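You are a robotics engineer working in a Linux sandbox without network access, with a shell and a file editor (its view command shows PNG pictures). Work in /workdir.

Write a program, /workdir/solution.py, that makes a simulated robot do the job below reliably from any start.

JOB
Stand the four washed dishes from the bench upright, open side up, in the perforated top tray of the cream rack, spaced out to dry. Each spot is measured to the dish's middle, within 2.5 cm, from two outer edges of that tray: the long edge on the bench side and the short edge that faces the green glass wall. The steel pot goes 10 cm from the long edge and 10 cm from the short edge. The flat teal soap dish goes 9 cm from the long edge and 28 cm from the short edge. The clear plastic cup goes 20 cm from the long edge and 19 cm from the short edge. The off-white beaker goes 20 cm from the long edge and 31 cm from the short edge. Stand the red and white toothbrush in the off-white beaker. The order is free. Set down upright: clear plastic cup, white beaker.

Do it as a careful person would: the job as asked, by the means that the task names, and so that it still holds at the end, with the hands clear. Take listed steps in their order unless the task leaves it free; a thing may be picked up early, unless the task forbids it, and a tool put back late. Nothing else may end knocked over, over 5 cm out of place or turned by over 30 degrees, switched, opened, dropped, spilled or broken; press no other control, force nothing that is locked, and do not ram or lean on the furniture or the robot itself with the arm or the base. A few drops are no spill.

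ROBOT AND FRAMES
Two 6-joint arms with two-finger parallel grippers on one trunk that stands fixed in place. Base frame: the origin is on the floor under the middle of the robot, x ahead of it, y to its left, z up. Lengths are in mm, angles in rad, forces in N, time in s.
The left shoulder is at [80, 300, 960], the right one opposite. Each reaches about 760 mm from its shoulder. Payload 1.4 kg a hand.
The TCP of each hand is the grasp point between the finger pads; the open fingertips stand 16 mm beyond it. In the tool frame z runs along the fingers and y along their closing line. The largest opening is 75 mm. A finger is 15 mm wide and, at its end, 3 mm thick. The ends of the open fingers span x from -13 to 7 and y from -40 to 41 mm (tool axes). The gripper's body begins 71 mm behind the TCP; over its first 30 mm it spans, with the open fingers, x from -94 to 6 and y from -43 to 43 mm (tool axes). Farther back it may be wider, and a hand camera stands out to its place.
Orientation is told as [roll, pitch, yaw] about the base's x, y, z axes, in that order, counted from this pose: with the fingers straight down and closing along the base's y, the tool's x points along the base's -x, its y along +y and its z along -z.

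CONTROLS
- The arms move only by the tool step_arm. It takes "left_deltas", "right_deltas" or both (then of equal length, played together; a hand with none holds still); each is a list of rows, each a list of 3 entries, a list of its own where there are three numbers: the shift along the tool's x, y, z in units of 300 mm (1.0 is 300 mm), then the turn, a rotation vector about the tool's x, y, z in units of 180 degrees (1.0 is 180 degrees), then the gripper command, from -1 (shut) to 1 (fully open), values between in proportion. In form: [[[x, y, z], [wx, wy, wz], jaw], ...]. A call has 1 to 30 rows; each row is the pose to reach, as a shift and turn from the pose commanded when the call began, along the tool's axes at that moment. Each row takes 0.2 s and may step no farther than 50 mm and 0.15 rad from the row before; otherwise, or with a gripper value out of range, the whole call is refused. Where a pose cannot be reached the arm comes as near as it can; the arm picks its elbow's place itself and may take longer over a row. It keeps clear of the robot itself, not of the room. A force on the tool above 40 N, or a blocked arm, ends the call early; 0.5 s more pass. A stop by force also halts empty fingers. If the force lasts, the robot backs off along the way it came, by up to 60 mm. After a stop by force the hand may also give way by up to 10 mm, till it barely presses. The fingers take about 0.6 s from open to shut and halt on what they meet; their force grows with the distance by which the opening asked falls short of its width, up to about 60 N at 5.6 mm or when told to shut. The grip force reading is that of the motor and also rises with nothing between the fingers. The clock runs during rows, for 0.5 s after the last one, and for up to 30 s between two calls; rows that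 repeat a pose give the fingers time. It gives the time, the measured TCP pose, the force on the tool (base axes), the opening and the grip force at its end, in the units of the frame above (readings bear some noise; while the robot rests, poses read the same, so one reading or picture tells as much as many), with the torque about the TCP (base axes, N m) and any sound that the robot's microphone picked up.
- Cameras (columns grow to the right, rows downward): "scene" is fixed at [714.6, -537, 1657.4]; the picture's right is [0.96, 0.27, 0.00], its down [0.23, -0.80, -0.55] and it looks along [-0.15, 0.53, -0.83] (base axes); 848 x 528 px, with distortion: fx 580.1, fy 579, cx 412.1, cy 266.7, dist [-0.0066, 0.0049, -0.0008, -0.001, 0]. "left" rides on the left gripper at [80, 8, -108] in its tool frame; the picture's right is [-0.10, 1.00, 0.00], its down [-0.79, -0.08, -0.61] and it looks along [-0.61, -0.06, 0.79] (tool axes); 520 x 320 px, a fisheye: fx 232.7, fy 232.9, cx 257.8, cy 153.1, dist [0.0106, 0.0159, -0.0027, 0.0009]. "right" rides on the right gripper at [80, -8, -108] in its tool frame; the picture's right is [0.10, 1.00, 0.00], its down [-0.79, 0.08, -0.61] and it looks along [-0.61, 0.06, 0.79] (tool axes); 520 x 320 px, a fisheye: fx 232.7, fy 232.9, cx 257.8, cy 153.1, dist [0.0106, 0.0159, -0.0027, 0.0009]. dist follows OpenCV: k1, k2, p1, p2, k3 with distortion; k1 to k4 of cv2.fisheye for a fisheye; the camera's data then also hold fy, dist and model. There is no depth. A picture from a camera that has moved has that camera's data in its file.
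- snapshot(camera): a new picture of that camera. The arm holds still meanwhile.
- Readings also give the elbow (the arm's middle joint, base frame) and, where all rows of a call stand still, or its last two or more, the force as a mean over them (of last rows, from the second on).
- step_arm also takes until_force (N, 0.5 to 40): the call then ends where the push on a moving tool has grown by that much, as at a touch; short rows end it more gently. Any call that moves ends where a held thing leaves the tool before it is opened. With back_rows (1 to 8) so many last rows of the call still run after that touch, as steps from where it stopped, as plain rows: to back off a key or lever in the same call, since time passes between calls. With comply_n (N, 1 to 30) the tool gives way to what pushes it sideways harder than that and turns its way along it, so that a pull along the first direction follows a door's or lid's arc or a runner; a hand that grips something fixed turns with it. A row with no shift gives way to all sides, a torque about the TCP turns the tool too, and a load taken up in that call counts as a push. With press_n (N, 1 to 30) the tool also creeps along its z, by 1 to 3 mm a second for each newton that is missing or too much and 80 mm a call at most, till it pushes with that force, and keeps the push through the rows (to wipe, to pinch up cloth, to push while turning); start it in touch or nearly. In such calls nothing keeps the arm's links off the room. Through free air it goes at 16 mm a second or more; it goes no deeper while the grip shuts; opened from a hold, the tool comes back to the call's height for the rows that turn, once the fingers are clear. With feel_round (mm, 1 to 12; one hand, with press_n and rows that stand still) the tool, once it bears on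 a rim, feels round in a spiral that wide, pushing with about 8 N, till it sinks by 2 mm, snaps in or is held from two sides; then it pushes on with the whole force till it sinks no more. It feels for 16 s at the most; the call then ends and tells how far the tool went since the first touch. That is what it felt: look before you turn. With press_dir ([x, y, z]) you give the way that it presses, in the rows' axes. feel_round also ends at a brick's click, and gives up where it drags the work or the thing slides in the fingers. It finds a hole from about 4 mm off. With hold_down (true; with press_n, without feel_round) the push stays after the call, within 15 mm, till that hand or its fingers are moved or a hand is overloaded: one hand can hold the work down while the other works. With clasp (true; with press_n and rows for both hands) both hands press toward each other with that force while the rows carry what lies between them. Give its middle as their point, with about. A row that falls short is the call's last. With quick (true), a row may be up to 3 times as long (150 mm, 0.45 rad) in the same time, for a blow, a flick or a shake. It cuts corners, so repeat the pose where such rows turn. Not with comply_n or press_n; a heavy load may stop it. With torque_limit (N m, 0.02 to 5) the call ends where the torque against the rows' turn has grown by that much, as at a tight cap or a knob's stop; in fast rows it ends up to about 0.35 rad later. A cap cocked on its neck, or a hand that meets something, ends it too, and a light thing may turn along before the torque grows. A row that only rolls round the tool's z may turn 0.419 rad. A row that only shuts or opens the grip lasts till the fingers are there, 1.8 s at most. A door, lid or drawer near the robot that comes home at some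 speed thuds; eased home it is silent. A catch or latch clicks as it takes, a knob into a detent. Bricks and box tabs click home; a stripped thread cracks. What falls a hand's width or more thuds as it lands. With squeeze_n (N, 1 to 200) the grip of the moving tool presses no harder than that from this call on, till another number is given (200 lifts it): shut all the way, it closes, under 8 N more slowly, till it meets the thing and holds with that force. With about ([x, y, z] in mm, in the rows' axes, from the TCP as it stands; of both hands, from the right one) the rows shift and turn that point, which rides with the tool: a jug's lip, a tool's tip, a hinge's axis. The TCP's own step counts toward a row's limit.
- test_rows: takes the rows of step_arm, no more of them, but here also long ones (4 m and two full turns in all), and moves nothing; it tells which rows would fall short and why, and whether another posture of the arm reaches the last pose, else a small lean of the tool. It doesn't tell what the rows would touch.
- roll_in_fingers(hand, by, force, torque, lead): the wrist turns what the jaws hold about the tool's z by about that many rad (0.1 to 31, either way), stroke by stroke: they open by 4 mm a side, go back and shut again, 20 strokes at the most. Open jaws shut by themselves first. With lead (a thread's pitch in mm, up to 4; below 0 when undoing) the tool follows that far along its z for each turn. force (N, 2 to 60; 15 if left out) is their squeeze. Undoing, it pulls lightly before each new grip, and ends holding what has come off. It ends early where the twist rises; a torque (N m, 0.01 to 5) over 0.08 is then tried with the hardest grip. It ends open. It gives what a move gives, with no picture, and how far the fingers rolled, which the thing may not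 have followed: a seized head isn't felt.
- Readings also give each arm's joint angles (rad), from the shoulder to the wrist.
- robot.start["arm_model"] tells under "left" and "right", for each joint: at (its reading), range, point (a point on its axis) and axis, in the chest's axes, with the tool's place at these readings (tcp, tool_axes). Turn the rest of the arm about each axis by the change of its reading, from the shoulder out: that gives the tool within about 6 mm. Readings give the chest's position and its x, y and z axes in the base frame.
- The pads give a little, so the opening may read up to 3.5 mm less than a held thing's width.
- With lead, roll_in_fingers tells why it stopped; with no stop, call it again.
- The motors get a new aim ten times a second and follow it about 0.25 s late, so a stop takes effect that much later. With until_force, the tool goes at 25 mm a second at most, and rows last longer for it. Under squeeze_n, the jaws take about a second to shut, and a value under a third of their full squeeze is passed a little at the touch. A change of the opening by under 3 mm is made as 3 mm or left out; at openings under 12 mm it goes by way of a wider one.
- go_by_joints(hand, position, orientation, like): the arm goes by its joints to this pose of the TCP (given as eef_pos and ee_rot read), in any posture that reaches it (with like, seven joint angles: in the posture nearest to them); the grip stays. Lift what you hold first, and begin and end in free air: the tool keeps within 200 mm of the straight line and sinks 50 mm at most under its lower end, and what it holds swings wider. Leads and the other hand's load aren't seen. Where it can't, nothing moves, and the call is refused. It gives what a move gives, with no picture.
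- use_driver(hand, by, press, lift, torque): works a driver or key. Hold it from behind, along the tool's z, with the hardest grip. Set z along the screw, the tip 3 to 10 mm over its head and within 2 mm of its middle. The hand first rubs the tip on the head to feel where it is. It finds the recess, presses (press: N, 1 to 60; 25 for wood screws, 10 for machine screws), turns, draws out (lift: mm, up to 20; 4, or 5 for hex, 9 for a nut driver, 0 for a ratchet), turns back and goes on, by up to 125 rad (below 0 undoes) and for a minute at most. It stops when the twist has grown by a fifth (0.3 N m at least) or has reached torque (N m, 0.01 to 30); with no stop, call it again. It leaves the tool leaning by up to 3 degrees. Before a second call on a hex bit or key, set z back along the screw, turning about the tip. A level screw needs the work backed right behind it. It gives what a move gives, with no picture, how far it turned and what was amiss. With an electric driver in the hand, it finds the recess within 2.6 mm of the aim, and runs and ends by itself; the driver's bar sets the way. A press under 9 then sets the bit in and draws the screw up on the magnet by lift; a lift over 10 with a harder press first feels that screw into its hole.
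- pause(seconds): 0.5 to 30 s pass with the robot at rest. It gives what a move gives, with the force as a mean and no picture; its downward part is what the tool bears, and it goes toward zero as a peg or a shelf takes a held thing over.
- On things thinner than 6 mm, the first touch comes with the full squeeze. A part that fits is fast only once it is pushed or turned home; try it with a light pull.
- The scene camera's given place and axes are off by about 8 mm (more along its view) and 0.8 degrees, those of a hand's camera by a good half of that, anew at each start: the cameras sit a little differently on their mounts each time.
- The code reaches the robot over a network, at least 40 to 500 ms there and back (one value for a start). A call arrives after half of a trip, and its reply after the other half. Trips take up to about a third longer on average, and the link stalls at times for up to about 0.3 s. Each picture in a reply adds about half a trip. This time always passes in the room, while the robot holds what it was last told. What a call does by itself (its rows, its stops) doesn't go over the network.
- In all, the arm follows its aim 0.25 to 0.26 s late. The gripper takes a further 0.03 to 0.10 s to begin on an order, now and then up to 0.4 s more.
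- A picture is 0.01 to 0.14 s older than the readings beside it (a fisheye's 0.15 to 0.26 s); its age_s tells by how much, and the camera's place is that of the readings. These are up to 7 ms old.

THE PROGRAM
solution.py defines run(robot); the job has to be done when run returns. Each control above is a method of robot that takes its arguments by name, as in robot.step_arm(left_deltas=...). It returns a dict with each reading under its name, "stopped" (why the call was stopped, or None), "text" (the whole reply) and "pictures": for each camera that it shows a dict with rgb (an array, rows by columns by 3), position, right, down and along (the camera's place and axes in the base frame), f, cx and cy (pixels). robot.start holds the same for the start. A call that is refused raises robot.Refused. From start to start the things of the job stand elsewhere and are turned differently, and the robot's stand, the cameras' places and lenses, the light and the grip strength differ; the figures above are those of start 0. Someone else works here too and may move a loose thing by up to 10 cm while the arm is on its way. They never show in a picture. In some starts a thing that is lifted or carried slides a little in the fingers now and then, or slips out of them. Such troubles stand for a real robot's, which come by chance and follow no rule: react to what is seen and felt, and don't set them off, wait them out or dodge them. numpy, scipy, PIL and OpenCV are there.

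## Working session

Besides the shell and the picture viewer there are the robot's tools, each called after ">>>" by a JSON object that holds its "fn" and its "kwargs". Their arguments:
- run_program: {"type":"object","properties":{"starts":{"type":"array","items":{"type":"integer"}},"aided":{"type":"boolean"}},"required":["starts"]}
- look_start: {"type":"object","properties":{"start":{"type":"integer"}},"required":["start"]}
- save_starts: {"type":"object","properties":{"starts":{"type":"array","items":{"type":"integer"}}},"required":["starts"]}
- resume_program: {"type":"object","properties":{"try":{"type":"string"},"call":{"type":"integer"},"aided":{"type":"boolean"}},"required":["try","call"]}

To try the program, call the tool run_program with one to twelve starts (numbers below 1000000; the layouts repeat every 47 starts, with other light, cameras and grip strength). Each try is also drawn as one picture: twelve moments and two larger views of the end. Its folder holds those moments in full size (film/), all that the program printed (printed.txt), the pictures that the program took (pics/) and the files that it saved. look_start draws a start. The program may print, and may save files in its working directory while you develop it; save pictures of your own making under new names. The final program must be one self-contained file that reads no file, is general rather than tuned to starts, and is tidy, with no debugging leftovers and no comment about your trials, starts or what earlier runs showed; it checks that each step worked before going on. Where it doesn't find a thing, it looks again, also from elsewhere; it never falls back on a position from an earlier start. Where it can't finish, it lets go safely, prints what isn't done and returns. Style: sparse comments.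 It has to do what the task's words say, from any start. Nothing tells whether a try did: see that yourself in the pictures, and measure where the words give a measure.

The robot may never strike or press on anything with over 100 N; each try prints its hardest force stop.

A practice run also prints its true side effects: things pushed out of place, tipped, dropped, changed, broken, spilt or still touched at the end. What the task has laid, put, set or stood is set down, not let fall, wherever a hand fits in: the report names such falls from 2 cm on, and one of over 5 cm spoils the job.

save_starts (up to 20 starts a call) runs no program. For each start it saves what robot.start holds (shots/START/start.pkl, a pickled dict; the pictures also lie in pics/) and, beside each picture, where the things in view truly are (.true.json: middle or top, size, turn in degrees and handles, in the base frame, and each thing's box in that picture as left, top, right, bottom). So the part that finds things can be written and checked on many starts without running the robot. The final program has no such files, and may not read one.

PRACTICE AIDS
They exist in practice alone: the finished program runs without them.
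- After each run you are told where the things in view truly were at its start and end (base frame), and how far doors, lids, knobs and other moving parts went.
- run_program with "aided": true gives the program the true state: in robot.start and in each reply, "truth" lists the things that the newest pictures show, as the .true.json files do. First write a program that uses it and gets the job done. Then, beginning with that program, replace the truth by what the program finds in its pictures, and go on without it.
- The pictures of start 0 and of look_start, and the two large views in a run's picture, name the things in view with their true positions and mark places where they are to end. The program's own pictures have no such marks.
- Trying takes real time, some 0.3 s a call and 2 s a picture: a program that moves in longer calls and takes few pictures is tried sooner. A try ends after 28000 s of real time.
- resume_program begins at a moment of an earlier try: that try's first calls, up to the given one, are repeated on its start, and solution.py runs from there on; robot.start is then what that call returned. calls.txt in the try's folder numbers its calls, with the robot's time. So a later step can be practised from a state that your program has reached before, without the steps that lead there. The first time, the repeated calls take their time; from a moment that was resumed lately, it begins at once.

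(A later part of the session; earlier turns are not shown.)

```bash
cd /workdir && cat src/a_geometry.py src/e_arm.py
```

```text
"""Stand the washed dishes in the rack's top tray and the toothbrush in the beaker.

The holes in the tray serve as a calibration target for the cameras and both arms. The things are found
by fitting their outlines to the pictures, and each grasp is chosen so that the hand is clear both where
it takes the thing and where it sets it down. Lengths are in mm; poses are 4x4 matrices in the base frame.
"""
import collections
import copy
import itertools

import cv2
import numpy as np
from scipy import ndimage
from scipy.optimize import least_squares
from scipy.spatial.transform import Rotation

X, Y, Z = range(3)
BENCH_Z, TRAY_Z, RIM_Z = 800.0, 820.0, 851.0
TRAY_HALF = np.array([133.0, 190.0])
BENCH_EDGE = 162.0
HOLE_PITCH = 10.5
HOLES = np.array([(i, j) for i in range(-9, 10) for j in range(-14, 15) if (i + j) % 2 == 0])


# ---------------------------------------------------------------- poses

def shift(*xyz):
    offset = np.stack(np.broadcast_arrays(*xyz), -1) if len(xyz) == 3 else np.asarray(xyz[0], float)
    pose = np.tile(np.eye(4), offset.shape[:-1] + (1, 1))
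    pose[..., :3, 3] = offset
    return pose


def turn(axis, angle):
    angle = np.asarray(angle, float)
    i, j = (axis + 1) % 3, (axis + 2) % 3
    pose = np.tile(np.eye(4), angle.shape + (1, 1))
    pose[..., i, i] = pose[..., j, j] = np.cos(angle)
    pose[..., j, i] = np.sin(angle)
    pose[..., i, j] = -np.sin(angle)
    return pose


def twist(vector):
    """The pose of a shift (first three entries) and a rotation vector (last three)."""
    pose = shift(vector[..., :3])
    pose[..., :3, :3] = Rotation.from_rotvec(vector[..., 3:]).as_matrix()
    return pose


def untwist(pose):
    return np.concatenate([pose[..., :3, 3], Rotation.from_matrix(pose[..., :3, :3]).as_rotvec()], -1)


def inverse(pose):
    back = np.tile(np.eye(4), pose.shape[:-2] + (1, 1))
    back[..., :3, :3] = np.swapaxes(pose[..., :3, :3], -1, -2)
    back[..., :3, 3] = -(back[..., :3, :3] @ pose[..., :3, 3:])[..., 0]
    return back


def apply(pose, points):
    return points @ np.swapaxes(pose[..., :3, :3], -1, -2) + pose[..., None, :3, 3]


def origin(pose):
    return pose[..., :3, 3]


def heading(pose):
    return np.arctan2(pose[..., 1, 0], pose[..., 0, 0])


def norm(vectors):
    return np.sqrt((vectors * vectors).sum(-1))


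def grid(*axes):
    return np.stack(np.meshgrid(*axes, indexing="ij"), -1).reshape(-1, len(axes)).astype(float)


# ---------------------------------------------------------------- arm model

UPPER_ARM, FOREARM, FOREARM_BEND = 264.0, np.hypot(245, 60), np.arctan2(60, 245)
FINGERS_DOWN = np.diag([-1.0, 1.0, -1.0, 1.0])
WRIST_TO_TOOL = turn(Y, np.pi / 2) @ shift(44, 0, 166.3)
JOINT_LOW = np.array([-2.3, -1.45, 0.42, -1.46, -1.44, -1.98])
JOINT_HIGH = np.array([2.3, 1.95, 2.95, 1.46, 1.44, 1.98])
OPEN = 75.0
TIP = 16.5


def link_frames(side, q):
    """Shoulder, elbow, forearm's end, wrist and tool for joints (swing, shoulder, elbow, pitch, yaw, roll)."""
    shoulder = shift(60, 300 * side, 960) @ turn(Z, q[..., 0]) @ shift(20, 0, 0) @ turn(Y, q[..., 1])
    elbow = shoulder @ shift(0, 0, UPPER_ARM) @ turn(Y, q[..., 2] - np.pi / 2)
    end = elbow @ shift(245, 0, 60) @ turn(Y, q[..., 3])
    wrist = end @ shift(74, 0, 0) @ turn(Z, q[..., 4]) @ turn(X, q[..., 5])
    return shoulder, elbow, end, wrist, wrist @ WRIST_TO_TOOL


def forward(side, q):
    return link_frames(side, q)[-1]


def solve_joints(side, tool):
    """Joints for a tool pose; out of reach the elbow comes out nearly straight, which is past its limit."""
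    wrist = tool @ inverse(WRIST_TO_TOOL)
    x, y, z = np.moveaxis(origin(wrist) - [60, 300 * side, 960], -1, 0)
    swing = np.arctan2(y, x)
    axes = turn(Z, -swing) @ wrist
    pitch = np.arctan2(-axes[..., 2, 0], axes[..., 0, 0])
    out, up = np.hypot(x, y) - 20 - 74 * np.cos(pitch), z + 74 * np.sin(pitch)
    bend = np.arccos(np.clip((out ** 2 + up ** 2 - UPPER_ARM ** 2 - FOREARM ** 2) / (2 * UPPER_ARM * FOREARM), -1, 0.993))
    shoulder = np.arctan2(out, up) - np.arctan2(FOREARM * np.sin(bend), UPPER_ARM + FOREARM * np.cos(bend))
    elbow = bend + FOREARM_BEND
    return np.stack([swing, shoulder, elbow, pitch - shoulder - elbow + np.pi / 2,
                     np.arcsin(np.clip(axes[..., 1, 0], -1, 1)), np.arctan2(-axes[..., 1, 2], axes[..., 1, 1])], -1)


def finger_balls():
    """Balls (x, y, z, radius) that fill one wedge-shaped finger, y counted from its pad."""
    balls = []
    for z in (15, 12, 8, 3, -3, -10, -18, -27, -37, -48):
        radius = np.interp(z, [-50, -10, TIP], [13.5, 3.0, 1.5])
        pad = np.interp(z, [-55, -10], [3, 0])
        back = np.interp(z, [-48, -42, TIP], [-94, -63, -7])
        count = int((7 - back) / max(2.2 * radius, 6)) + 1
        balls += [(x, pad + radius, z, radius) for x in np.linspace(7 - radius, back + radius, count)]
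    return np.array(balls)


FINGER = finger_balls()
PALM = np.array([(x, y, -74, 14) for x in (-81, -56, -32, -8) for y in (-32, 0, 32)]
                + [(-44, 0, -102, 30), (-44, 0, -135, 30), (-44, 0, -166, 34), (-82, 0, -95, 18)], float)


def hand_balls(side, gap, camera=True):
    finger = FINGER + [0, gap / 2, 0, 0]
    stalk = [(x, 5 * side, -122, 7) for x in (0, 16, 32, 48, 64)] + [(84, 8 * side, -121, 17)]
    return np.vstack([finger, finger * [1, -1, 1, 1], PALM] + ([stalk] if camera else []))


LINK_BALLS = [np.array(balls, float) for balls in (
    [(0, 0, z, 42) for z in (0, 55, 110, 165, 220, 264)],
    [(x, 0, min(x, 60), 38) for x in (45, 95, 145, 195)],
    [(0, 0, 0, 42), (74, 0, 55, 42)])]


def placed(pose, balls):
    radii = np.broadcast_to(balls[:, 3:], pose.shape[:-2] + (len(balls), 1))
    return np.concatenate([apply(pose, balls[:, :3]), radii], -1)


def arm_balls(side, q, gap, upper_arm=False):
    frames = link_frames(side, q)
    parts = [placed(frame, balls) for frame, balls in zip(frames, LINK_BALLS)][0 if upper_arm else 1:]
    return np.concatenate(parts + [placed(frames[-1], hand_balls(side, gap))], -2)


# ---------------------------------------------------------------- moving an arm

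class Setback(Exception):
    """A step did not work out; the job goes on from a fresh look."""


PADS = np.array([[-5.0, -40, -12], [-5, 40, -12]])
FRICTION = np.radians([0.18, 0.42, 0.38, 0.3, 0.24, 0.3])
IDLE_SAG = np.radians([0, 0.1, -0.24, 0, 0, 0])


def gravity_torques(side, q):
    frames = link_frames(side, q)
    out = np.stack([np.cos(q[..., 0]), np.sin(q[..., 0]), 0 * q[..., 0]], -1)
    shoulder, elbow, end, _, hand = ((origin(frame) * out).sum(-1) / 100
                                     for frame in frames[:-1] + (frames[-1] @ shift(-40, 0, -110),))
    return np.stack([1.2 * elbow + 0.9 * end + hand - 3.1 * shoulder, 0.9 * end + hand - 1.9 * elbow, hand - end], -1)


def joint_errors(side, q, errors):
    """How far the true joints lie from their readings: six offsets, and three joints that flex under gravity."""
    flex = errors[6:9] * gravity_torques(side, q)
    return errors[:6] + np.concatenate([0 * flex[..., :1], flex, 0 * flex[..., :2]], -1)


class Arm:
    """One arm, moved in true joint angles; the commands allow for its calibration, friction and sag."""

    def __init__(self, robot, name, side):
        self.robot, self.name, self.side = robot, name, side
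        self.reading = robot.start
        self.errors = np.zeros(15)
        view = View(robot.start["pictures"][name])
        self.given_mount = inverse(self.read_pose()) @ view.pose
        fingers = fit([view.at(self.given_mount)], Fingers(), np.eye(4), (3, 3, 6, 0.006, 0.006, 0.006),
                      pivot=self.given_mount, firmness=0.005)[0]
        self.pads_in_view = apply(inverse(self.given_mount) @ fingers, PADS)
        self.opening = OPEN
        self.synchronise()

    def read_pose(self):
        pose = shift(self.reading[self.name + "_eef_pos"])
        pose[:3, :3] = Rotation.from_euler("xyz", self.reading[self.name + "_ee_rot"]).as_matrix()
        return pose @ FINGERS_DOWN

    def synchronise(self):
        self.command = self.read_pose()
        self.read_aim = solve_joints(self.side, self.command)
        self.lead, self.sag = np.zeros(6), IDLE_SAG.copy()

    def true_joints(self, read):
        return read + joint_errors(self.side, read, self.errors)

    def read_joints(self, true):
        return true - joint_errors(self.side, true, self.errors)

    @property
    def aim(self):
        return self.true_joints(self.read_aim)

    @property
    def joints(self):
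        return self.true_joints(solve_joints(self.side, self.read_pose()))

    @property
    def tool(self):
        return forward(self.side, self.joints)

    @property
    def mount(self):
        return self.given_mount @ twist(self.errors[9:])

    @property
    def gap(self):
        return self.reading[self.name + "_finger_gap"]

    def margin(self, q):
        """The angle left to the nearest joint limit."""
        read = self.read_joints(q)
        return np.minimum(read - JOINT_LOW, JOINT_HIGH - read).min(-1)

    def look(self):
        view = View(self.robot.snapshot(camera=self.name)["pictures"][self.name])
        view.joints = solve_joints(self.side, view.pose @ inverse(self.given_mount))
        view.tool = forward(self.side, self.true_joints(view.joints))
        view.pose = view.tool @ self.mount
        return view.hide(placed(view.tool, hand_balls(self.side, self.gap, camera=False)), 0.5)

    def send(self, aims, leads, openings=None, **options):
        aims = np.clip(self.read_joints(aims), JOINT_LOW - 0.05, JOINT_HIGH + 0.05)
        poses = forward(self.side, aims + leads + self.sag)
        openings = np.full(len(poses), self.opening) if openings is None else openings
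        for first in range(0, len(poses), 30):
            part = slice(first, first + 30)
            rows = [[(step[:3] / 300).tolist(), (step[3:] / np.pi).tolist(), float(2 * opening / OPEN - 1)]
                    for step, opening in zip(untwist(inverse(self.command) @ poses[part]), openings[part])]
            self.reading = self.robot.step_arm(**{self.name + "_deltas": rows}, **options)
            self.command, self.opening = poses[part][-1], openings[part][-1]
            self.read_aim, self.lead = aims[part][-1], leads[part][-1]
            if self.reading["stopped"] or norm(origin(self.read_pose()) - origin(self.command)) > 45:
                self.synchronise()
                raise Setback(f"the {self.name} arm was stopped: {self.reading['stopped'] or 'it fell short'}")

    def follow(self, path, pace=30.0):
        """Go through these joint angles, by at most pace mm a row."""
        path = np.vstack([self.aim, path])
        poses = forward(self.side, path)
        steps = untwist(inverse(poses[:-1]) @ poses[1:])
        effort = np.r_[0, np.cumsum(np.maximum(norm(steps[:, :3]), 280 * norm(steps[:, 3:])) / pace + 1e-6)]
        marks = np.linspace(0, effort[-1], int(effort[-1]) + 2)
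        aims = np.stack([np.interp(marks, effort, column) for column in path.T], -1)
        leads = [self.lead]
        for change in np.diff(aims, axis=0):
            leads.append(np.clip(leads[-1] + 2 * change, -FRICTION, FRICTION))
        self.send(aims[1:], np.array(leads[1:]))

    def settle(self, tolerance=1.5):
        """Nudge the joints until the tool is where it was sent."""
        for _ in range(5):
            miss = untwist(inverse(self.tool) @ forward(self.side, self.aim))
            if norm(miss[:3]) < tolerance and norm(miss[3:]) < 0.008 * tolerance:
                break
            error = self.aim - self.joints
            error[abs(error) < 0.0007] = 0
            pushing = self.lead * np.sign(error) > 0.5 * FRICTION
            self.sag = np.clip(self.sag + np.where(pushing, 0.9, 0.3) * error, -0.04, 0.04)
            self.send(self.aim[None], np.where(pushing | (error == 0), self.lead, np.sign(error) * FRICTION)[None])

    def glide(self, tool, pace=12.0):
        """Move the tool to this pose on a straight line."""
        start = forward(self.side, self.aim)
        path = solve_joints(self.side, start @ twist(np.linspace(0, 1, 9)[1:, None] * untwist(inverse(start) @ tool)))
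        if self.margin(path).min() < -0.15 or norm(origin(forward(self.side, path[-1])) - origin(tool)) > 6:
            raise Setback(f"the {self.name} arm cannot reach that far")
        self.follow(path, pace)

    def grip(self, opening, rows=1, **options):
        self.send(np.tile(self.aim, (rows, 1)), np.tile(self.lead, (rows, 1)),
                  np.linspace(min(self.gap, OPEN), opening, rows + 1)[1:], **options)
```

```bash
cd /workdir && cat src/b_camera.py src/c_things.py src/d_finding.py
```

```text
# ---------------------------------------------------------------- pictures

class View:
    """A picture with its camera. Channels: log brightness, warmth and greenness."""

    def __init__(self, picture):
        self.pose = shift(picture["position"])
        axes = np.array([picture["right"], picture["down"], picture["along"]], float).T
        self.pose[:3, :3] = Rotation.from_matrix(axes).as_matrix()
        self.focal = np.array([picture["f"], picture.get("fy", picture["f"])])
        self.centre = np.array([picture["cx"], picture["cy"]])
        self.dist = np.array(picture["dist"], float)
        self.fisheye = picture["model"] == "fisheye"
        red, green, blue = np.moveaxis(np.log(picture["rgb"].astype(np.float32) + 12), -1, 0)
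        self.channels = np.dstack([(red + green + blue) / 3, red - blue, green - (red + blue) / 2])
        self.edge_maps = {}
        self.clear = np.zeros(red.shape, np.uint8)
        self.clear[2:-2, 2:-2] = 1
        if self.fisheye:
            rows, columns = np.indices(red.shape)
            self.clear[np.hypot(columns - self.centre[0], rows - self.centre[1]) > 1.08 * self.focal[0]] = 0

    def at(self, pose):
        view = copy.copy(self)
        view.pose = pose
        return view

    def project(self, points):
        local = (points - origin(self.pose)) @ self.pose[:3, :3]
        x, y, z = np.moveaxis(local, -1, 0)
        if self.fisheye:
            off_axis = np.hypot(x, y) + 1e-9
            angle = np.minimum(np.arctan2(off_axis, z), 1.6)
            scale = angle * np.polyval([*self.dist[::-1], 1], angle * angle) / off_axis
            return np.stack([x * scale, y * scale], -1) * self.focal + self.centre
        k1, k2, p1, p2, k3 = self.dist
        x, y = (np.clip(value / np.maximum(z, 1), -1.5, 1.5) for value in (x, y))
        r2 = x * x + y * y
        scale = np.polyval([k3, k2, k1, 1], r2)
        return np.stack([x * scale + 2 * p1 * x * y + p2 * (r2 + 2 * x * x),
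                         y * scale + 2 * p2 * x * y + p1 * (r2 + 2 * y * y)], -1) * self.focal + self.centre

    def sample(self, image, pixels):
        flat = pixels.reshape(-1, pixels.shape[-2], 2).astype(np.float32)
        values = cv2.remap(image, flat, None, cv2.INTER_LINEAR)
        return values.reshape(pixels.shape[:-1] + image.shape[2:])

    def edges(self, blur, shading):
        """Gradients across and down the picture, scaled so that every clear edge peaks near one."""
        if (blur, shading) not in self.edge_maps:
            smooth = cv2.GaussianBlur(self.channels, (0, 0), blur) * np.float32([shading, 2.5, 2])
            across, down = (cv2.Sobel(smooth, -1, *order, scale=1 / 8) for order in ((1, 0), (0, 1)))
            window = np.ones((2 * round(2 * blur) + 1,) * 2, np.uint8)
            scale = cv2.dilate(np.sqrt((across ** 2 + down ** 2).sum(-1)), window)[..., None] + 0.022 / blur
            self.edge_maps[blur, shading] = across / scale, down / scale
        return self.edge_maps[blur, shading]

    def sees(self, points):
        return self.sample(self.clear, self.project(points)) > 0

    def hide(self, balls, margin=2.0):
        """Leave out the part of the picture that these balls cover."""
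        self.clear = self.clear.copy()
        local = apply(inverse(self.pose), balls[:, :3])
        size = self.focal[0] * (1.25 * balls[:, 3] + margin) / (norm(local) if self.fisheye else local[:, Z])
        for pixel, radius, depth in zip(self.project(balls[:, :3]), size, local[:, Z]):
            if depth > 20:
                cv2.circle(self.clear, tuple(np.round(pixel).astype(int).tolist()), int(radius + 1), 0, -1)
        return self

    def hide_thing(self, thing, pose):
        self.clear = self.clear.copy()
        outline = cv2.convexHull(self.project(apply(pose, thing.balls[:, :3])).round().astype(np.int32))
        cv2.fillConvexPoly(self.clear, outline, 0)
        cv2.polylines(self.clear, [outline], True, 0, 7)
        return self


# ---------------------------------------------------------------- the tray as a calibration target

def dark_spots(view, tray, reach):
    """Centres, in the plane of the tray's floor, of the round dark spots within reach of its middle."""
    steps = np.arange(-reach, reach + 1.0)
    pixels = view.project(apply(tray, grid(steps, steps, [0]))).reshape(len(steps), len(steps), 2)
    plane = view.sample(view.channels[..., 0] - 0.3 * view.channels[..., 1], pixels)
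    fine = cv2.GaussianBlur(plane, (0, 0), 2.3)
    depth = cv2.GaussianBlur(plane, (0, 0), 5) - fine
    xx, yy, xy = (cv2.Sobel(fine, -1, *order) for order in ((0, 2), (2, 0), (1, 1)))
    is_round = np.hypot(xx - yy, 2 * xy) < 0.55 * (xx + yy)
    peaks = (depth == ndimage.maximum_filter(depth, 9)) & (depth > 0.015) & is_round
    i, j = np.nonzero((peaks & (view.sample(view.clear, pixels) > 0))[1:-1, 1:-1]) + np.ones((2, 1), int)

    def vertex(before, after):
        return (before - after) / (2 * (before + after - 2 * depth[i, j]) - 1e-9)

    return np.stack([steps[i] + vertex(depth[i - 1, j], depth[i + 1, j]),
                     steps[j] + vertex(depth[i, j - 1], depth[i, j + 1]), 0 * i], -1)


def nearest_holes(spots):
    diagonal = np.round(spots[:, :2] @ [[1, 1], [1, -1]] / (2 * HOLE_PITCH))
    holes = diagonal @ [[1, 1], [1, -1]]
    return holes, norm(spots[:, :2] - holes * HOLE_PITCH)


def on_floor(holes):
    return np.c_[holes * HOLE_PITCH, np.zeros(len(holes))]


def register(view, tray):
    """The camera's pose in the tray's frame and the number of holes that speak for it, or None."""
    spots = dark_spots(view, tray, 235)
    if len(spots) < 40:
        return None
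    apart = norm(spots[:, None] - spots)
    in_lattice = (abs(apart - 1.41 * HOLE_PITCH) < 2.8).sum(1) >= 4
    seed = np.argmax((apart[:, in_lattice] < 45).sum(1) * in_lattice - 0.04 * norm(spots))
    given = view.at(inverse(tray) @ view.pose)
    pixels, rays = given.project(spots), spots - origin(given.pose)
    start = shift(on_floor(nearest_holes(spots)[0])[seed] - spots[seed]) @ given.pose
    rays = rays @ start[:3, :3]

    def pairs(change):
        pose = start @ twist(change)
        down = rays @ pose[:3, :3].T
        return nearest_holes(origin(pose) - down * (pose[Z, 3] / down[:, Z:]))

    spread = np.array([8, 8, 12, 0.015, 0.015, 0.015]) * (4 if view.fisheye else 1)
    change = np.zeros(6)
    for radius in (25, 35, 50, 70, 100, 150, 500, 500):
        holes, miss = pairs(change)
        used = (apart[seed] < radius) & (miss < (4 if radius < 60 else 2.5))
        if used.sum() < 4:
            return None
        change = least_squares(
            lambda c: np.r_[2 * (view.at(start @ twist(c)).project(on_floor(holes[used])) - pixels[used]).ravel(),
                            c / spread], change, loss="soft_l1", x_scale=spread).x
    holes, miss = pairs(change)
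    found = {tuple(hole) for hole in holes[miss < 2].astype(int)}

    def support(step):
        """The lattice repeats, so its outermost rows have to tell which hole is which."""
        pose = shift(*step * HOLE_PITCH, 0) @ start @ twist(change)
        floor = on_floor(HOLES)
        at_rim = floor + (origin(pose) - floor) * (RIM_Z - TRAY_Z) / pose[Z, 3]
        visible = view.at(pose).sees(floor) & (abs(at_rim[:, :2]) < TRAY_HALF - 8).all(1)
        hit = np.array([tuple(hole) in found for hole in HOLES - step])
        return hit.sum() - 0.6 * (visible & ~hit).sum(), pose

    steps = [np.array(step) for step in itertools.product(range(-5, 6), repeat=2) if sum(step) % 2 == 0]
    votes, pose = max(map(support, steps), key=lambda result: result[0])
    return (pose, votes) if votes > 60 else None


def find_tray(view):
    """The tray's pose: its x points across the long edge to the bench, its y away from the green wall."""
    area = shift(430, 0, TRAY_Z)
    spots = dark_spots(view, area, 430)[:, :2]
    links = spots[:, None] - spots
    neighbours = abs(norm(links) - 1.41 * HOLE_PITCH) < 1.3
    inner = neighbours.sum(1) >= 4
    if inner.sum() < 20:
        return None
    links = links[inner][neighbours[inner]]
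    yaw = np.angle(-np.exp(4j * np.arctan2(links[:, 1], links[:, 0])).sum()) / 4
    middle = area @ shift(*np.median(spots[inner], 0), 0)
    fits = []
    for quarter in (-1, 0, 1):
        guess = middle @ turn(Z, yaw + quarter * np.pi / 2)
        fit = register(view, guess) if guess[:2, X] @ origin(guess)[:2] > 0 else None
        if fit:
            fits.append(fit)
    if not fits:
        return None
    seen = view.pose @ inverse(max(fits, key=lambda fit: fit[1])[0])
    ray = origin(seen) - origin(view.pose)
    return shift(origin(seen) + ray * (TRAY_Z - seen[Z, 3]) / ray[Z]) @ turn(Z, heading(seen))


# ---------------------------------------------------------------- the things

RUN = 4


class Tub:
    """An open vessel. Its plan is a rectangle (half sides: core) grown by a radius; its origin is under its middle."""

    shading = 1.0

    def __init__(self, name, height, top, foot, lip, spot, tint, squeeze, core=(0, 0)):
        self.name, self.height, self.top, self.foot, self.lip = name, height, top, foot, lip
        self.spot, self.tint, self.squeeze, self.core = spot, tint, squeeze, np.array(core, float)
        self.is_round = not any(core)
        self.flare = np.arctan2(top - foot, height)
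        self.anchor = np.array([0, 0, height / 2])
        self.size = top + norm(self.core)
        self.body = np.vstack([self.ring(12, share * self.radius(z), z)[0] for share in (0.3, 0.7)
                               for z in (0.3 * height, 0.75 * height)])
        shell = [self.ring(24, self.radius(z) - 3, z)[0] for z in np.linspace(3, height - 3, 2 + int(height > 30))]
        self.balls = np.c_[np.vstack(shell), np.full(24 * len(shell), 3.0)]

    def radius(self, z):
        return self.foot + (self.top - self.foot) * np.clip(z / self.height, 0, 1)

    def ring(self, count, radius, z):
        """Points round the vessel and the outward directions there."""
        angle = (np.arange(count) + 0.5) * 2 * np.pi / count
        far = np.stack([np.cos(angle), np.sin(angle)], -1) * (self.core + self.top) * 1.1
        core = np.clip(far, -self.core, self.core)
        outward = (far - core) / norm(far - core)[:, None]
        return np.c_[core + radius * outward, np.full(count, z)], np.c_[outward, np.zeros(count)]

    def outline(self, eye):
        """Runs of points on the edges seen from the eye, and their directions, in the vessel's frame."""
        rim, outward = (part.reshape(-1, RUN, 3) for part in self.ring(64, self.top, self.height))
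        foot = self.ring(64, self.foot, 1.0)[0].reshape(-1, RUN, 3)
        facing = ((eye - rim) * (outward - [0, 0, np.tan(self.flare)])).sum((1, 2)) > 0
        along = np.cross([0, 0, 1], outward)
        if not self.is_round:
            near = ((eye - rim) * outward).sum((1, 2)) > 0
            outer = np.where(near[:, None, None], rim - [0, 0, 4], rim - [0, 0, 1.5])
            return np.vstack([outer, rim - self.lip * outward - [0, 0, 1]]), np.vstack([along, along])
        points = [rim - facing[:, None, None] * self.lip * outward, foot[facing]]
        directions = [along, along[facing]]
        grazing = self.foot + eye[Z] * np.tan(self.flare)
        if norm(eye[:2]) > 1.05 * abs(grazing):
            for sign in (-1, 1):
                angle = np.arctan2(eye[Y], eye[X]) + sign * np.arccos(grazing / norm(eye[:2]))
                z = np.linspace(0.1, 0.92, 3 * RUN) * self.height
                side = np.stack([self.radius(z) * np.cos(angle), self.radius(z) * np.sin(angle), z], -1)
                points.append(side.reshape(-1, RUN, 3))
                directions.append(np.gradient(side, axis=0).reshape(-1, RUN, 3))
        return np.vstack(points), np.vstack(directions)

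    def distance(self, points, hollow=False):
        beside = norm(np.maximum(abs(points[..., :2]) - self.core, 0)) - self.radius(points[..., Z])
        if hollow:
            beside = np.where(points[..., Z] > 3, abs(beside + self.lip / 2) - self.lip / 2, beside)
        above = abs(points[..., Z] - self.height / 2) - self.height / 2
        return np.hypot(np.maximum(beside, 0), np.maximum(above, 0)) + np.minimum(np.maximum(beside, above), 0)


class Brush:
    """The toothbrush lying along x, head at -x; its origin is under its middle."""

    name, is_round, height, size, shading, squeeze = "toothbrush", False, 10.0, 88.0, 0.4, 25
    axis_z = 4.7
    anchor = np.array([14.5, 0, axis_z])
    body = np.vstack([grid(np.linspace(0, 29, 8), [0], [axis_z]), grid(np.linspace(-83, -63, 6), [2], [axis_z])])
    balls = np.c_[grid(np.linspace(-82, 83, 16), [0], [axis_z]), np.full(16, axis_z)]

    @staticmethod
    def tint(light, warm, green):
        return ramp(warm, 0.03, 0.15) * ramp(-green, 0.04, 0.14)

    def outline(self, eye):
        across = np.array([0, self.axis_z - eye[Z], eye[Y]])
        across /= norm(across)
        points, directions = [], []
        for start, end, aside, radius in ((-84, -62, 4, 7), (-55, -8, 0, 3), (0, 13, 0, 4.7), (17, 30, 0, 4.7), (38, 82, 0, 4.5)):
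            for sign in (-1, 1):
                points.append(grid(np.linspace(start, end, RUN), [aside], [self.axis_z]) + sign * radius * across)
                directions.append(np.tile([1.0, 0, 0], (RUN, 1)))
        for x in (-87, -59, -3, 32, 87):
            points.append([x, 0, self.axis_z] + np.linspace(-2.5, 2.5, RUN)[:, None] * across)
            directions.append(np.tile(across, (RUN, 1)))
        return np.array(points), np.array(directions)

    def distance(self, points, hollow=False):
        return norm(np.maximum(abs(points - [0, 0, self.axis_z]) - [82, 0, 0], 0)) - 6


class Clutter:
    """Stands for whatever may be on the bench or in the tray without having been seen."""

    size = 50.0

    def distance(self, points):
        return points[..., Z] - 2 * self.size


class Fingers:
    """The open fingers as the hand's own camera sees them, in the tool's frame."""

    shading = 1.0
    corners = np.array([(-55, 3.7, -34.5), (-34, 1.9, -12), (-7, 0.7, TIP), (7, 0.3, TIP), (7, 2.2, TIP),
                        (7, 7.3, -13.5), (7, 18.8, -40.5), (7, 22.6, -50.5)]) + [0, OPEN / 2, 0]

    def outline(self, eye):
        points = self.corners[:-1, None] + np.linspace(0.15, 0.85, RUN)[:, None] * np.diff(self.corners, axis=0)[:, None]
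        points = np.vstack([points, points * [1, -1, 1]])
        directions = np.gradient(points, axis=1)
        return points, directions / norm(directions)[..., None]


def ramp(value, low, high):
    return np.clip((value - low) / (high - low), 0, 1)


def dark_steel(light, warm, green):
    return ramp(-light, 0.25, 0.55) * ramp(warm, -0.03, 0.01) * ramp(-warm, -0.2, -0.12) * ramp(-green, -0.08, -0.04)


def teal(light, warm, green):
    return ramp(-warm, 0.1, 0.18) * ramp(green, 0.02, 0.05) * ramp(warm, -0.55, -0.42)


def faint_blue(light, warm, green):
    return ramp(-warm, 0.015, 0.045) * ramp(warm, -0.18, -0.12)


def off_white(light, warm, green):
    return ramp(warm, 0.03, 0.08) * ramp(-warm, -0.35, -0.25) * ramp(green, -0.02, 0.01)


POT = Tub("steel pot", 51.5, 68, 64, 1.5, (100, 100), dark_steel, squeeze=50)
DISH = Tub("soap dish", 17, 30, 24, 5, (90, 280), teal, squeeze=25, core=(12.7, 31.8))
CUP = Tub("clear cup", 70.5, 30.5, 22.3, 0.5, (200, 190), faint_blue, squeeze=7)
BEAKER = Tub("beaker", 84.5, 29, 26.3, 1.5, (200, 310), off_white, squeeze=15)
BRUSH = Brush()
THINGS = (CUP, BEAKER, BRUSH, POT, DISH)
UNSEEN = {Clutter(): shift(0, 0, BENCH_Z)}


# ---------------------------------------------------------------- finding things

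COARSE, FINE = 2.0, 0.9


def edge_fit(view, thing, trials, blur):
    """For trial poses near the first: the summed support of the outline's runs, and how many are in view."""
    pose = trials[0]
    points, directions = thing.outline(origin(inverse(pose) @ view.pose))
    flat = points.reshape(-1, 3)
    along = view.project(apply(pose, flat + 0.3 * directions.reshape(-1, 3))) - view.project(apply(pose, flat))
    along = (along / (norm(along)[:, None] + 1e-9)).astype(np.float32)
    pixels = view.project(apply(trials, flat))
    across, down = (view.sample(image, pixels) for image in view.edges(blur, thing.shading))
    runs = (len(trials), -1, RUN, 3)
    normal = norm((across * along[:, 1:] - down * along[:, :1]).reshape(runs).mean(2))
    tangent = norm((across * along[:, :1] + down * along[:, 1:]).reshape(runs)).mean(2)
    seen = view.sample(view.clear, pixels).reshape(runs[:3]).min(2)
    return (np.maximum(normal - 0.5 * tangent, 0) * seen).sum(1), seen.sum(1)


def tint_map(view, thing):
    return thing.tint(*np.moveaxis(cv2.GaussianBlur(view.channels, (0, 0), 1.0) - view.bench, -1, 0)).astype(np.float32)


def tint_fit(view, tint, thing, trials):
    pixels = view.project(apply(trials, thing.body))
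    seen = view.sample(view.clear, pixels)
    return (view.sample(tint, pixels) * seen).sum(1) / (seen.sum(1) + 1)


def fit(views, thing, pose, spread, tints=None, pivot=None, firmness=0.01):
    """The pose near the given one whose outline fits best. Spread: shifts and turns about the pivot frame.

    Gives the pose, the support of its outline (0 to 1) and the number of the outline's runs in view.
    """
    spread = np.asarray(spread, float)
    free = np.flatnonzero(spread)
    if pivot is None:
        pivot = shift(apply(pose, thing.anchor[None])[0])
    inner = inverse(pivot) @ pose

    def poses(samples):
        changes = np.zeros((len(samples), 6))
        changes[:, free] = samples * spread[free]
        return pivot @ twist(changes) @ inner

    def support(trials, blur):
        total, seen = sum(np.array(edge_fit(view, thing, trials, blur)) for view in views)
        return (total + 0.3) / (seen + 2), seen

    random = np.random.default_rng(0)
    samples = np.vstack([np.zeros(len(free)), random.normal(size=(600 * len(free), len(free)))])
    for step in range(5 + 2 * len(free)):
        trials = poses(samples)
        merit = support(trials, COARSE if step < 1 + len(free) // 2 else FINE)[0] - firmness * (samples ** 2).sum(1)
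        for view, tint in zip(views, tints or ()):
            merit += 0.3 * tint_fit(view, tint, thing, trials) / len(views)
        elite = samples[np.argsort(-merit)[:10 * len(free)]]
        a, b, c = elite[(random.random((3, 70 * len(free))) ** 2 * len(elite)).astype(int)]
        samples = np.vstack([elite, a + 0.5 * (b - c) * random.random((len(a), 1))
                             + 0.2 * 0.7 ** step * random.normal(size=a.shape)])
    final = poses(samples[:1])
    quality, seen = support(final, FINE)
    return final[0], quality[0], int(seen[0])


def bench_colour(view, tray):
    points = apply(tray, grid(np.arange(BENCH_EDGE + 10, 460, 8), np.arange(-330, 420, 8), [BENCH_Z - TRAY_Z]))
    pixels = view.project(points)[view.sees(points)]
    return np.median(view.sample(view.channels, pixels), 0) if len(pixels) > 50 else np.median(view.channels, (0, 1))


def search(view, thing, tint, cells):
    """Where among these level poses the thing may stand, as (merit, pose), the best first."""
    at_anchor = shift(-thing.anchor * [1, 1, 0])
    if thing is BRUSH:
        cells = cells[view.sample(tint * view.clear, view.project(origin(cells) + [0, 0, BRUSH.axis_z])[None])[0] > 0.3]
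    else:
        cells = cells[tint_fit(view, tint, thing, cells) > (0.2 if thing.is_round else 0.6)]
    turns = turn(Z, np.arange(1 if thing.is_round else 90 if thing is BRUSH else 20) * np.pi / (45 if thing is BRUSH else 20))
    tiles = np.floor(origin(cells)[:, :2] / 60) @ [1, 100]
    rough = []
    for tile, spin in itertools.product(np.unique(tiles), turns):
        trials = cells[tiles == tile] @ spin @ at_anchor
        trials = np.roll(trials, len(trials) // 2, 0)
        total, seen = edge_fit(view, thing, trials, COARSE)
        merit = (total + 0.3) / (seen + 2) * np.sqrt(tint_fit(view, tint, thing, trials))
        rough.append((merit.max(), trials[merit.argmax()]))
    results = []
    for _, guess in sorted(rough, key=lambda result: -result[0]):
        if len(results) < 3 and all(norm(origin(guess) - origin(pose)) > 12 for _, pose in results):
            pose, quality, _ = fit([view], thing, guess, (3, 3, 0, 0, 0, 0 if thing.is_round else 0.05), [tint])
            results.append((quality * np.sqrt(tint_fit(view, tint, thing, pose[None])[0]), pose))
    return sorted(results, key=lambda result: -result[0])


def bench_cells(tray):
    return tray @ shift(grid(np.arange(BENCH_EDGE, 540, 4), np.arange(-450, 560, 4), [BENCH_Z - TRAY_Z]))
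```

```bash
cd /workdir && cat src/f_room.py src/g_grasps.py src/h_calibration.py src/i_job.py
```

```text
# ---------------------------------------------------------------- keeping clear

def box_distance(points, low, high):
    outside = np.maximum(low - points, points - high)
    return norm(np.maximum(outside, 0)) + np.minimum(outside.max(-1), 0)


def clearance(balls, tray, things, sink=0.0):
    """The least room round each set of balls. Sink lowers bench and tray for fingertips and for what they hold."""
    room = np.full(balls.shape[:-1], 60.0)
    near = balls[..., Z] - balls[..., 3] < max([900] + [pose[Z, 3] + 2 * thing.size for thing, pose in things.items()]) + 60
    points, radius = balls[near][:, :3], balls[near][:, 3]
    local = apply(inverse(tray), points) + [0, 0, TRAY_Z]
    across, height = abs(local[:, :2]), local[:, Z]
    edge = (across - TRAY_HALF).max(1)
    fence = np.minimum(abs(edge) - 5, norm(across - (TRAY_HALF - 16)) - 15)
    floors = np.minimum(np.hypot(np.maximum(BENCH_EDGE - local[:, X], 0), np.maximum(height - BENCH_Z, 0))
                        + np.minimum(height - BENCH_Z, 0), np.maximum(edge, height - TRAY_Z))
    distances = [floors + sink * (radius < 10),
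                 np.hypot(np.maximum(fence, 0), np.maximum(height - RIM_Z, 0)) + np.minimum(np.maximum(fence, height - RIM_Z), 0),
                 box_distance(points, [-60, -425, 0], [178, 425, 872])]
    distances += [thing.distance(apply(inverse(pose), points)) for thing, pose in things.items()]
    room[near] = np.min(distances, 0) - radius
    return room.min(-1)


def route(arm, goal, tray, things, load=None, margin=30.0):
    """A path in joint space that keeps clear, and keeps a load (thing, its pose in the hand) low and level."""
    share = np.linspace(0, 1, 25)
    line = arm.aim + share[:, None] * (goal - arm.aim)
    arcs = np.sin(np.pi * share[:, None] * [1, 2, 3])
    scale = np.array([0.5, 0.7, 0.8, 1.2, 1, 1]) / np.array([[1], [2], [3]])

    def room(q):
        balls = arm_balls(arm.side, q, max(arm.gap, arm.opening))
        if load:
            balls = np.concatenate([balls, placed(forward(arm.side, q) @ load[1], load[0].balls)], -2)
        return clearance(balls, tray, things)

    ends = room(line[[0, -1]])
    wanted = np.minimum(margin, np.minimum(ends[0] + 120 * share, ends[1] + 120 * (1 - share)))
    limit = min(0, arm.margin(line[[0, -1]]).min())

    def cost(bends):
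        q = line + arcs @ (bends * scale)
        total = (np.maximum(wanted - room(q), 0) ** 2).sum(1) / 40 + 30 * (bends ** 2).sum((1, 2))
        if load:
            carried = forward(arm.side, q) @ load[1]
            total += carried[..., Z, 3].mean(1) / 10 + 30 * (1 - carried[..., Z, Z]).mean(1) * (load[0] is not BRUSH)
        return total + 500 * np.maximum(limit - arm.margin(q), 0).sum(1)

    random = np.random.default_rng(0)
    best = np.zeros((1, 3, 6))
    if load or (room(line) < wanted - 1e-6).any():
        for step in range(14):
            a, b, c = best[random.integers(len(best), size=(3, 50))]
            trials = np.vstack([best, a + 0.5 * (b - c) + 0.2 * 0.78 ** step * random.normal(size=a.shape)])
            best = trials[np.argsort(cost(trials))[:6]]
    path = line + arcs @ (best[0] * scale)
    if (room(path) < np.minimum(wanted - 12, 6)).any() or arm.margin(path).min() < limit - 0.03:
        raise Setback(f"there is no clear way for the {arm.name} arm")
    return path[1:]


# ---------------------------------------------------------------- choosing a grasp

BACK_OFF = 55.0


class Grasps:
    """Ways to take a thing. In its frame: the tool on arrival, and once the shutting fingers have lined the thing up."""

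    def __init__(self, arrival, shut, opening, width, cost):
        self.arrival, self.shut, self.cost = arrival, shut, cost
        self.opening, self.width = opening, width


def leaning(tilt, depth):
    """The tool leaning toward -x, with the lowest corner of its fingertips this far below the origin."""
    return shift(-8 * np.sin(tilt), 0, TIP * np.cos(tilt) + 7 * abs(np.sin(tilt)) - depth) @ turn(Y, -tilt) @ FINGERS_DOWN


def brush_grasps():
    along, tilt, askew, flip = grid([-70, -50, -35, 10], np.radians(np.arange(-50, 51, 5)),
                                    np.radians(np.arange(-30, 31, 10)), [0, np.pi]).T
    at = shift(along, 0, 0) @ turn(Z, flip)
    return Grasps(at @ turn(Z, askew) @ leaning(tilt, 0), at @ leaning(tilt, 0), 34, 6,
                  12 * askew ** 2 + abs(along + 35) / 20)


def outside_grasps(tub):
    yaw, tilt, depth = grid(np.radians(np.arange(0, 360, 10)), np.radians(np.arange(-70, 71, 5)), [22, 13]).T
    poses = shift(0, 0, tub.height - depth) @ turn(Z, yaw) @ turn(Y, -tilt) @ FINGERS_DOWN @ shift(0, 0, -4)
    return Grasps(poses, poses, OPEN, 2 * tub.radius(tub.height - 10), tilt ** 2 + (22 - depth) / 6)


def rim_grasps(tub):
    index, tilt, askew, flip = grid(np.arange(36), np.radians(np.arange(-60, 61, 10)),
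                                    np.radians(np.arange(0, 51, 10)), [0, np.pi]).T
    depth = min(tub.height - 6, 0.42 * tub.size)
    points, outward = (part[index.astype(int)] for part in
                       tub.ring(36, tub.radius(tub.height - depth / 2) - tub.lip / 2, tub.height - depth / 2))
    wall = shift(points) @ turn(Z, np.arctan2(outward[:, Y], outward[:, X]) - np.pi / 2) @ turn(X, -tub.flare)
    hand = turn(Z, flip) @ leaning(tilt, depth / 2)
    corner = (not tub.is_round) * abs(outward[:, X] * outward[:, Y])
    lever = norm(points[:, :2]) / 40 + abs(np.cross(points, outward)[:, Z]) / 10
    return Grasps(wall @ turn(X, -askew) @ hand, wall @ hand, 20 + depth, tub.lip,
                  1.5 * tilt ** 2 + 10 * askew + 8 * corner + lever + 3 * (tub.size < OPEN / 2))


def grasps(thing):
    if thing is BRUSH:
        return [brush_grasps()]
    return [outside_grasps(thing), rim_grasps(thing)] if thing.size < OPEN / 2 else [rim_grasps(thing)]


def goal_pose(thing, tray):
    return tray @ shift(TRAY_HALF[X] - thing.spot[0], thing.spot[1] - TRAY_HALF[Y], 0)


def destinations(thing, tray, things):
    """Poses in which the thing may be let go, the poses just before them, and their costs."""
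    yaws = np.radians(np.arange(0, 360, 10))
    if thing is not BRUSH:
        poses = goal_pose(thing, tray) @ turn(Z, yaws)
        return poses, shift(0, 0, 22) @ poses, 0 * yaws
    yaw, lean, spin = grid(yaws[::3], np.radians([8, 18]), yaws[::2]).T
    over = things[BEAKER] @ turn(Z, yaw)
    upright = turn(Y, np.pi / 2 + lean) @ turn(X, spin) @ shift(-87, 0, -BRUSH.axis_z)
    return (over @ shift(-42 * np.tan(lean), 0, 5) @ upright, over @ shift(0, 0, BEAKER.height + 18) @ upright,
            4 * (0.32 - lean))


def hand_cost(arm, tools, gap, tray, things, extra=None):
    """For each row of tool poses: a cost that grows as joints near their limits and the hand nears things."""
    q = solve_joints(arm.side, tools)
    margin = arm.margin(q).min(1)
    cost = np.where(margin > 0.02, np.maximum(0.25 - margin, 0) * 12, np.inf)
    for part in np.array_split(np.flatnonzero(margin > 0.02), 1 + len(q) // 400):
        room = clearance(arm_balls(arm.side, q[part], gap), tray, things, sink=30).min(1, initial=60)
        if extra:
            room = np.minimum(room, extra(part))
        cost[part] += np.where(room > 3, np.maximum(22 - room, 0) ** 2 / 40, np.inf)
    return cost


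def backed_off(tool, distance):
    return tool @ shift(0, 0, -np.asarray(distance, float))


def pick_costs(arm, thing, pose, arrival, opening, tray, others):
    tools = backed_off((pose @ arrival)[:, None], [0, 15, 35, BACK_OFF])

    def round_thing(part):
        balls = placed(inverse(pose) @ tools[part], hand_balls(arm.side, opening))
        return 3 * (thing.distance(balls[..., :3], hollow=True) - balls[..., 3]).min((1, 2))

    return hand_cost(arm, tools, opening, tray, others, round_thing)


def place_costs(arm, thing, held, opening, tray, others):
    """The destinations' costs for a thing that sits in the hand like this."""
    ends, overs, costs = destinations(thing, tray, others)
    final = ends @ inverse(held)
    tools = np.stack([final, overs @ inverse(held), backed_off(final, 25), backed_off(final, BACK_OFF)], 1)
    beside = {other: pose for other, pose in others.items() if thing is not BRUSH or other is not BEAKER}

    def round_load(part):
        return 10 + clearance(placed(ends[part], thing.balls), tray, beside, sink=40)

    return costs + hand_cost(arm, tools, opening, tray, others, round_load)


Plan = collections.namedtuple("Plan", "cost thing arm arrival held opening width")


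def choose_grasp(arms, thing, tray, things):
    """The cheapest plan for taking the thing to its place, or None."""
    others = {other: pose for other, pose in things.items() if other is not thing}
    best, bound = None, np.inf
    for ways, arm in itertools.product(grasps(thing), arms):
        costs = ways.cost + pick_costs(arm, thing, things[thing], ways.arrival, ways.opening, tray, others)
        for i in np.argsort(costs)[:60]:
            if costs[i] >= bound:
                break
            held = inverse(ways.shut[i])
            cost = costs[i] + place_costs(arm, thing, held, ways.opening, tray, others).min()
            if cost < bound:
                best, bound = Plan(cost, thing, arm, ways.arrival[i], held, ways.opening, ways.width), cost
    return best


# ---------------------------------------------------------------- calibration

ERROR_SPREAD = np.r_[[0.035] * 6, [0.001] * 3, 3, 3, 6, [0.007] * 3]
USUAL_ERRORS = np.r_[[0] * 6, [0.001] * 3, [0] * 6]


def viewpoints(arm, tray):
    """Postures from which the hand's camera sees the tray well, each as unlike the earlier ones as can be."""
    q = np.random.default_rng(1).uniform([-1.2, -0.7, 0.7, 0, -1, -1.7], [1.2, 1, 2.6, 1.35, 1, 1.7], (60000, 6))
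    camera = forward(arm.side, q) @ arm.mount
    middle = origin(inverse(camera) @ tray)
    reach = norm(middle)
    q = q[(middle @ [0, -0.3, 0.954] > 0.95 * reach) & (reach < 350) & (camera[:, Z, 3] - TRAY_Z > 0.66 * reach)]
    q = q[clearance(arm_balls(arm.side, q, OPEN), tray, UNSEEN) > 35]
    apart = 1 / norm(q - np.median(q, 0))
    for count in range(len(q)):
        chosen = q[apart.argmax()]
        yield chosen
        distance = norm((q - chosen) * [2, 2, 2, 1, 1, 0.6])
        apart = np.minimum(apart, distance) if count else distance


def adjust(arms, tray, sights):
    """Fit the arms' errors and the tray's pose to the cameras' poses over the tray; gives that pose."""
    spread = np.r_[15, 15, 0.02, ERROR_SPREAD, ERROR_SPREAD]
    usual = np.r_[0, 0, 0, USUAL_ERRORS, USUAL_ERRORS]

    def moved(values):
        return tray @ shift(values[0], values[1], 0) @ turn(Z, values[2])

    def misfit(values):
        parts = [(values - usual) / spread]
        for arm, errors in zip(arms, values[3:].reshape(2, -1)):
            mount = arm.given_mount @ twist(errors[9:])
            parts.append((apply(inverse(mount), PADS) - arm.pads_in_view).ravel() / 0.6)
            if sights[arm]:
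                q, seen = map(np.array, zip(*sights[arm]))
                camera = forward(arm.side, q + joint_errors(arm.side, q, errors)) @ mount
                parts.append((untwist(inverse(moved(values) @ seen) @ camera) / np.repeat([1.3, 0.0045], 3)).ravel())
        return np.concatenate(parts)

    values = least_squares(misfit, np.r_[0, 0, 0, arms[0].errors, arms[1].errors], loss="soft_l1", f_scale=2,
                           x_scale=spread, ftol=1e-4).x
    arms[0].errors, arms[1].errors = values[3:].reshape(2, -1)
    return moved(values)


# ---------------------------------------------------------------- the job

class Job:
    def __init__(self, robot):
        self.robot = robot
        self.arms = [Arm(robot, "left", 1), Arm(robot, "right", -1)]
        self.scene = self.without_arms(View(robot.start["pictures"]["scene"]))
        self.tray = find_tray(self.scene)
        self.things = {}

    def without_arms(self, view):
        for arm in self.arms:
            view.hide(arm_balls(arm.side, arm.joints, arm.gap, upper_arm=True), 8)
        return view

    def look(self):
        view = View(self.robot.snapshot(camera="scene")["pictures"]["scene"]).at(self.scene.pose)
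        return self.without_arms(view)

    def others(self, thing=None):
        known = {other: pose for other, pose in self.things.items() if other is not thing}
        return known if self.things else UNSEEN

    def park(self, arm):
        """Draw the arm aside, to where it hides least of the tray and the bench."""
        area = apply(self.tray, grid(np.arange(-130, 480, 20), np.arange(-300, 440, 20), [0, 50]))
        postures = np.array([(arm.side * swing, *rest, 0, 0) for swing in (0.6, 0.9, 1.2)
                             for rest in ((-0.1, 1.75, 1.1), (-0.5, 2.15, 0.9))])
        blank = copy.copy(self.scene)

        def hidden(q):
            blank.clear = np.ones_like(self.scene.clear)
            return (~blank.hide(arm_balls(arm.side, q, OPEN, upper_arm=True), 8).sees(area)).sum() + 20 * abs(q[0])

        goal = min(postures, key=hidden)
        if abs(goal - arm.aim).max() > 0.1:
            arm.follow(route(arm, goal, self.tray, self.others()), 36)

    def calibrate(self):
        for arm in self.arms:
            arm.follow([arm.aim - [0, 0.35, 0, 0, 0, 0]])
            self.park(arm)
        first, sights = self.tray, {arm: [] for arm in self.arms}
        for arm in self.arms:
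            for q in itertools.islice(viewpoints(arm, self.tray), 14):
                arm.follow(route(arm, q, self.tray, UNSEEN), 36)
                view = arm.look()
                found = register(view, self.tray)
                if found:
                    sights[arm].append((view.joints, found[0]))
                    self.tray = adjust(self.arms, first, sights)
                if len(sights[arm]) == 7:
                    break
            self.park(arm)
        self.scene = self.look()
        self.scene.pose = self.tray @ register(self.scene, self.scene.pose @ inverse(register(self.scene, first)[0]))[0]

    def survey(self):
        view = self.look()
        view.bench = bench_colour(view, self.tray)
        for thing in (DISH, BEAKER, POT, BRUSH, CUP):
            if thing not in self.done:
                results = search(view, thing, tint_map(view, thing), bench_cells(self.tray))
                self.things[thing] = results[0][1]
            if thing is not BRUSH:
                view.hide_thing(thing, self.things[thing])

    def pick(self, plan):
        arm, thing = plan.arm, plan.thing
        arm.grip(plan.opening)
        start = backed_off(self.things[thing] @ plan.arrival, BACK_OFF)
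        arm.follow(route(arm, solve_joints(arm.side, start), self.tray, self.things))
        pose, quality, seen = fit([arm.look()], thing, self.things[thing], (5, 5, 2, 0, 0, 0 if thing.is_round else 0.04))
        if quality < 0.3:
            raise Setback(f"the {thing.name} is not where it was")
        tool = pose @ plan.arrival
        for distance in (35, 10):
            arm.glide(backed_off(tool, distance))
            arm.settle()
        if thing is BRUSH:
            arm.glide(shift(0, 0, -3) @ tool, 5)
        else:
            arm.glide(tool, 5)
            arm.settle(2)
        held = plan.held
        arm.grip(0, squeeze_n=thing.squeeze)
        arm.glide(shift(0, 0, 20) @ backed_off(tool, 10), 6)
        arm.settle(4)
        return self.in_hand(plan, held)

    def in_hand(self, plan, held):
        view = plan.arm.look()
        pose, quality, seen = fit([view], plan.thing, view.tool @ held, (4, 1.5, 4, 0.06, 0.08, 0.06), pivot=view.tool)
        if quality < 0.25:
            raise Setback(f"the {plan.thing.name} is not in the hand")
        return inverse(view.tool) @ pose

    def place(self, plan, held):
        arm, thing, others = plan.arm, plan.thing, self.others(plan.thing)
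        ends, overs, _ = destinations(thing, self.tray, others)
        costs = place_costs(arm, thing, held, plan.opening, self.tray, others)
        if not np.isfinite(costs.min()):
            raise Setback("no place")
        end, over = ends[costs.argmin()], overs[costs.argmin()]
        arm.follow(route(arm, solve_joints(arm.side, over @ inverse(held)), self.tray, others, (thing, held), 18), 20)
        arm.settle(2)
        now = self.in_hand(plan, held)
        if thing.is_round:
            now = now @ turn(Z, -heading(inverse(held) @ now))
        arm.glide(over @ inverse(now))
        arm.settle()
        tool = end @ inverse(now)
        arm.glide(shift(0, 0, 9) @ tool, 8)
        arm.settle()
        for height in np.arange(6, -16, -3.0):
            arm.glide(shift(0, 0, height) @ tool)
            if arm.tool[Z, 3] - tool[Z, 3] - height > 3.5:
                break
        arm.glide(shift(0, 0, 2.5) @ forward(arm.side, arm.aim))
        self.things[thing] = arm.tool @ now
        arm.grip(plan.opening, rows=4)
        arm.sag = IDLE_SAG.copy()
        arm.glide(backed_off(arm.tool, BACK_OFF))

    def work(self):
        self.done = set()
        self.calibrate()
        for thing in THINGS:
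            for attempt in range(3):
                self.survey()
                plan = choose_grasp(self.arms, thing, self.tray, self.things)
                try:
                    self.place(plan, self.pick(plan))
                    self.done.add(thing)
                except Setback as setback:
                    print(setback)
                    plan.arm.grip(plan.opening, rows=4)
                    plan.arm.glide(backed_off(plan.arm.tool, 30))
                self.park(plan.arm)
                if thing in self.done:
                    break
        self.look()


def run(robot):
    Job(robot).work()
```

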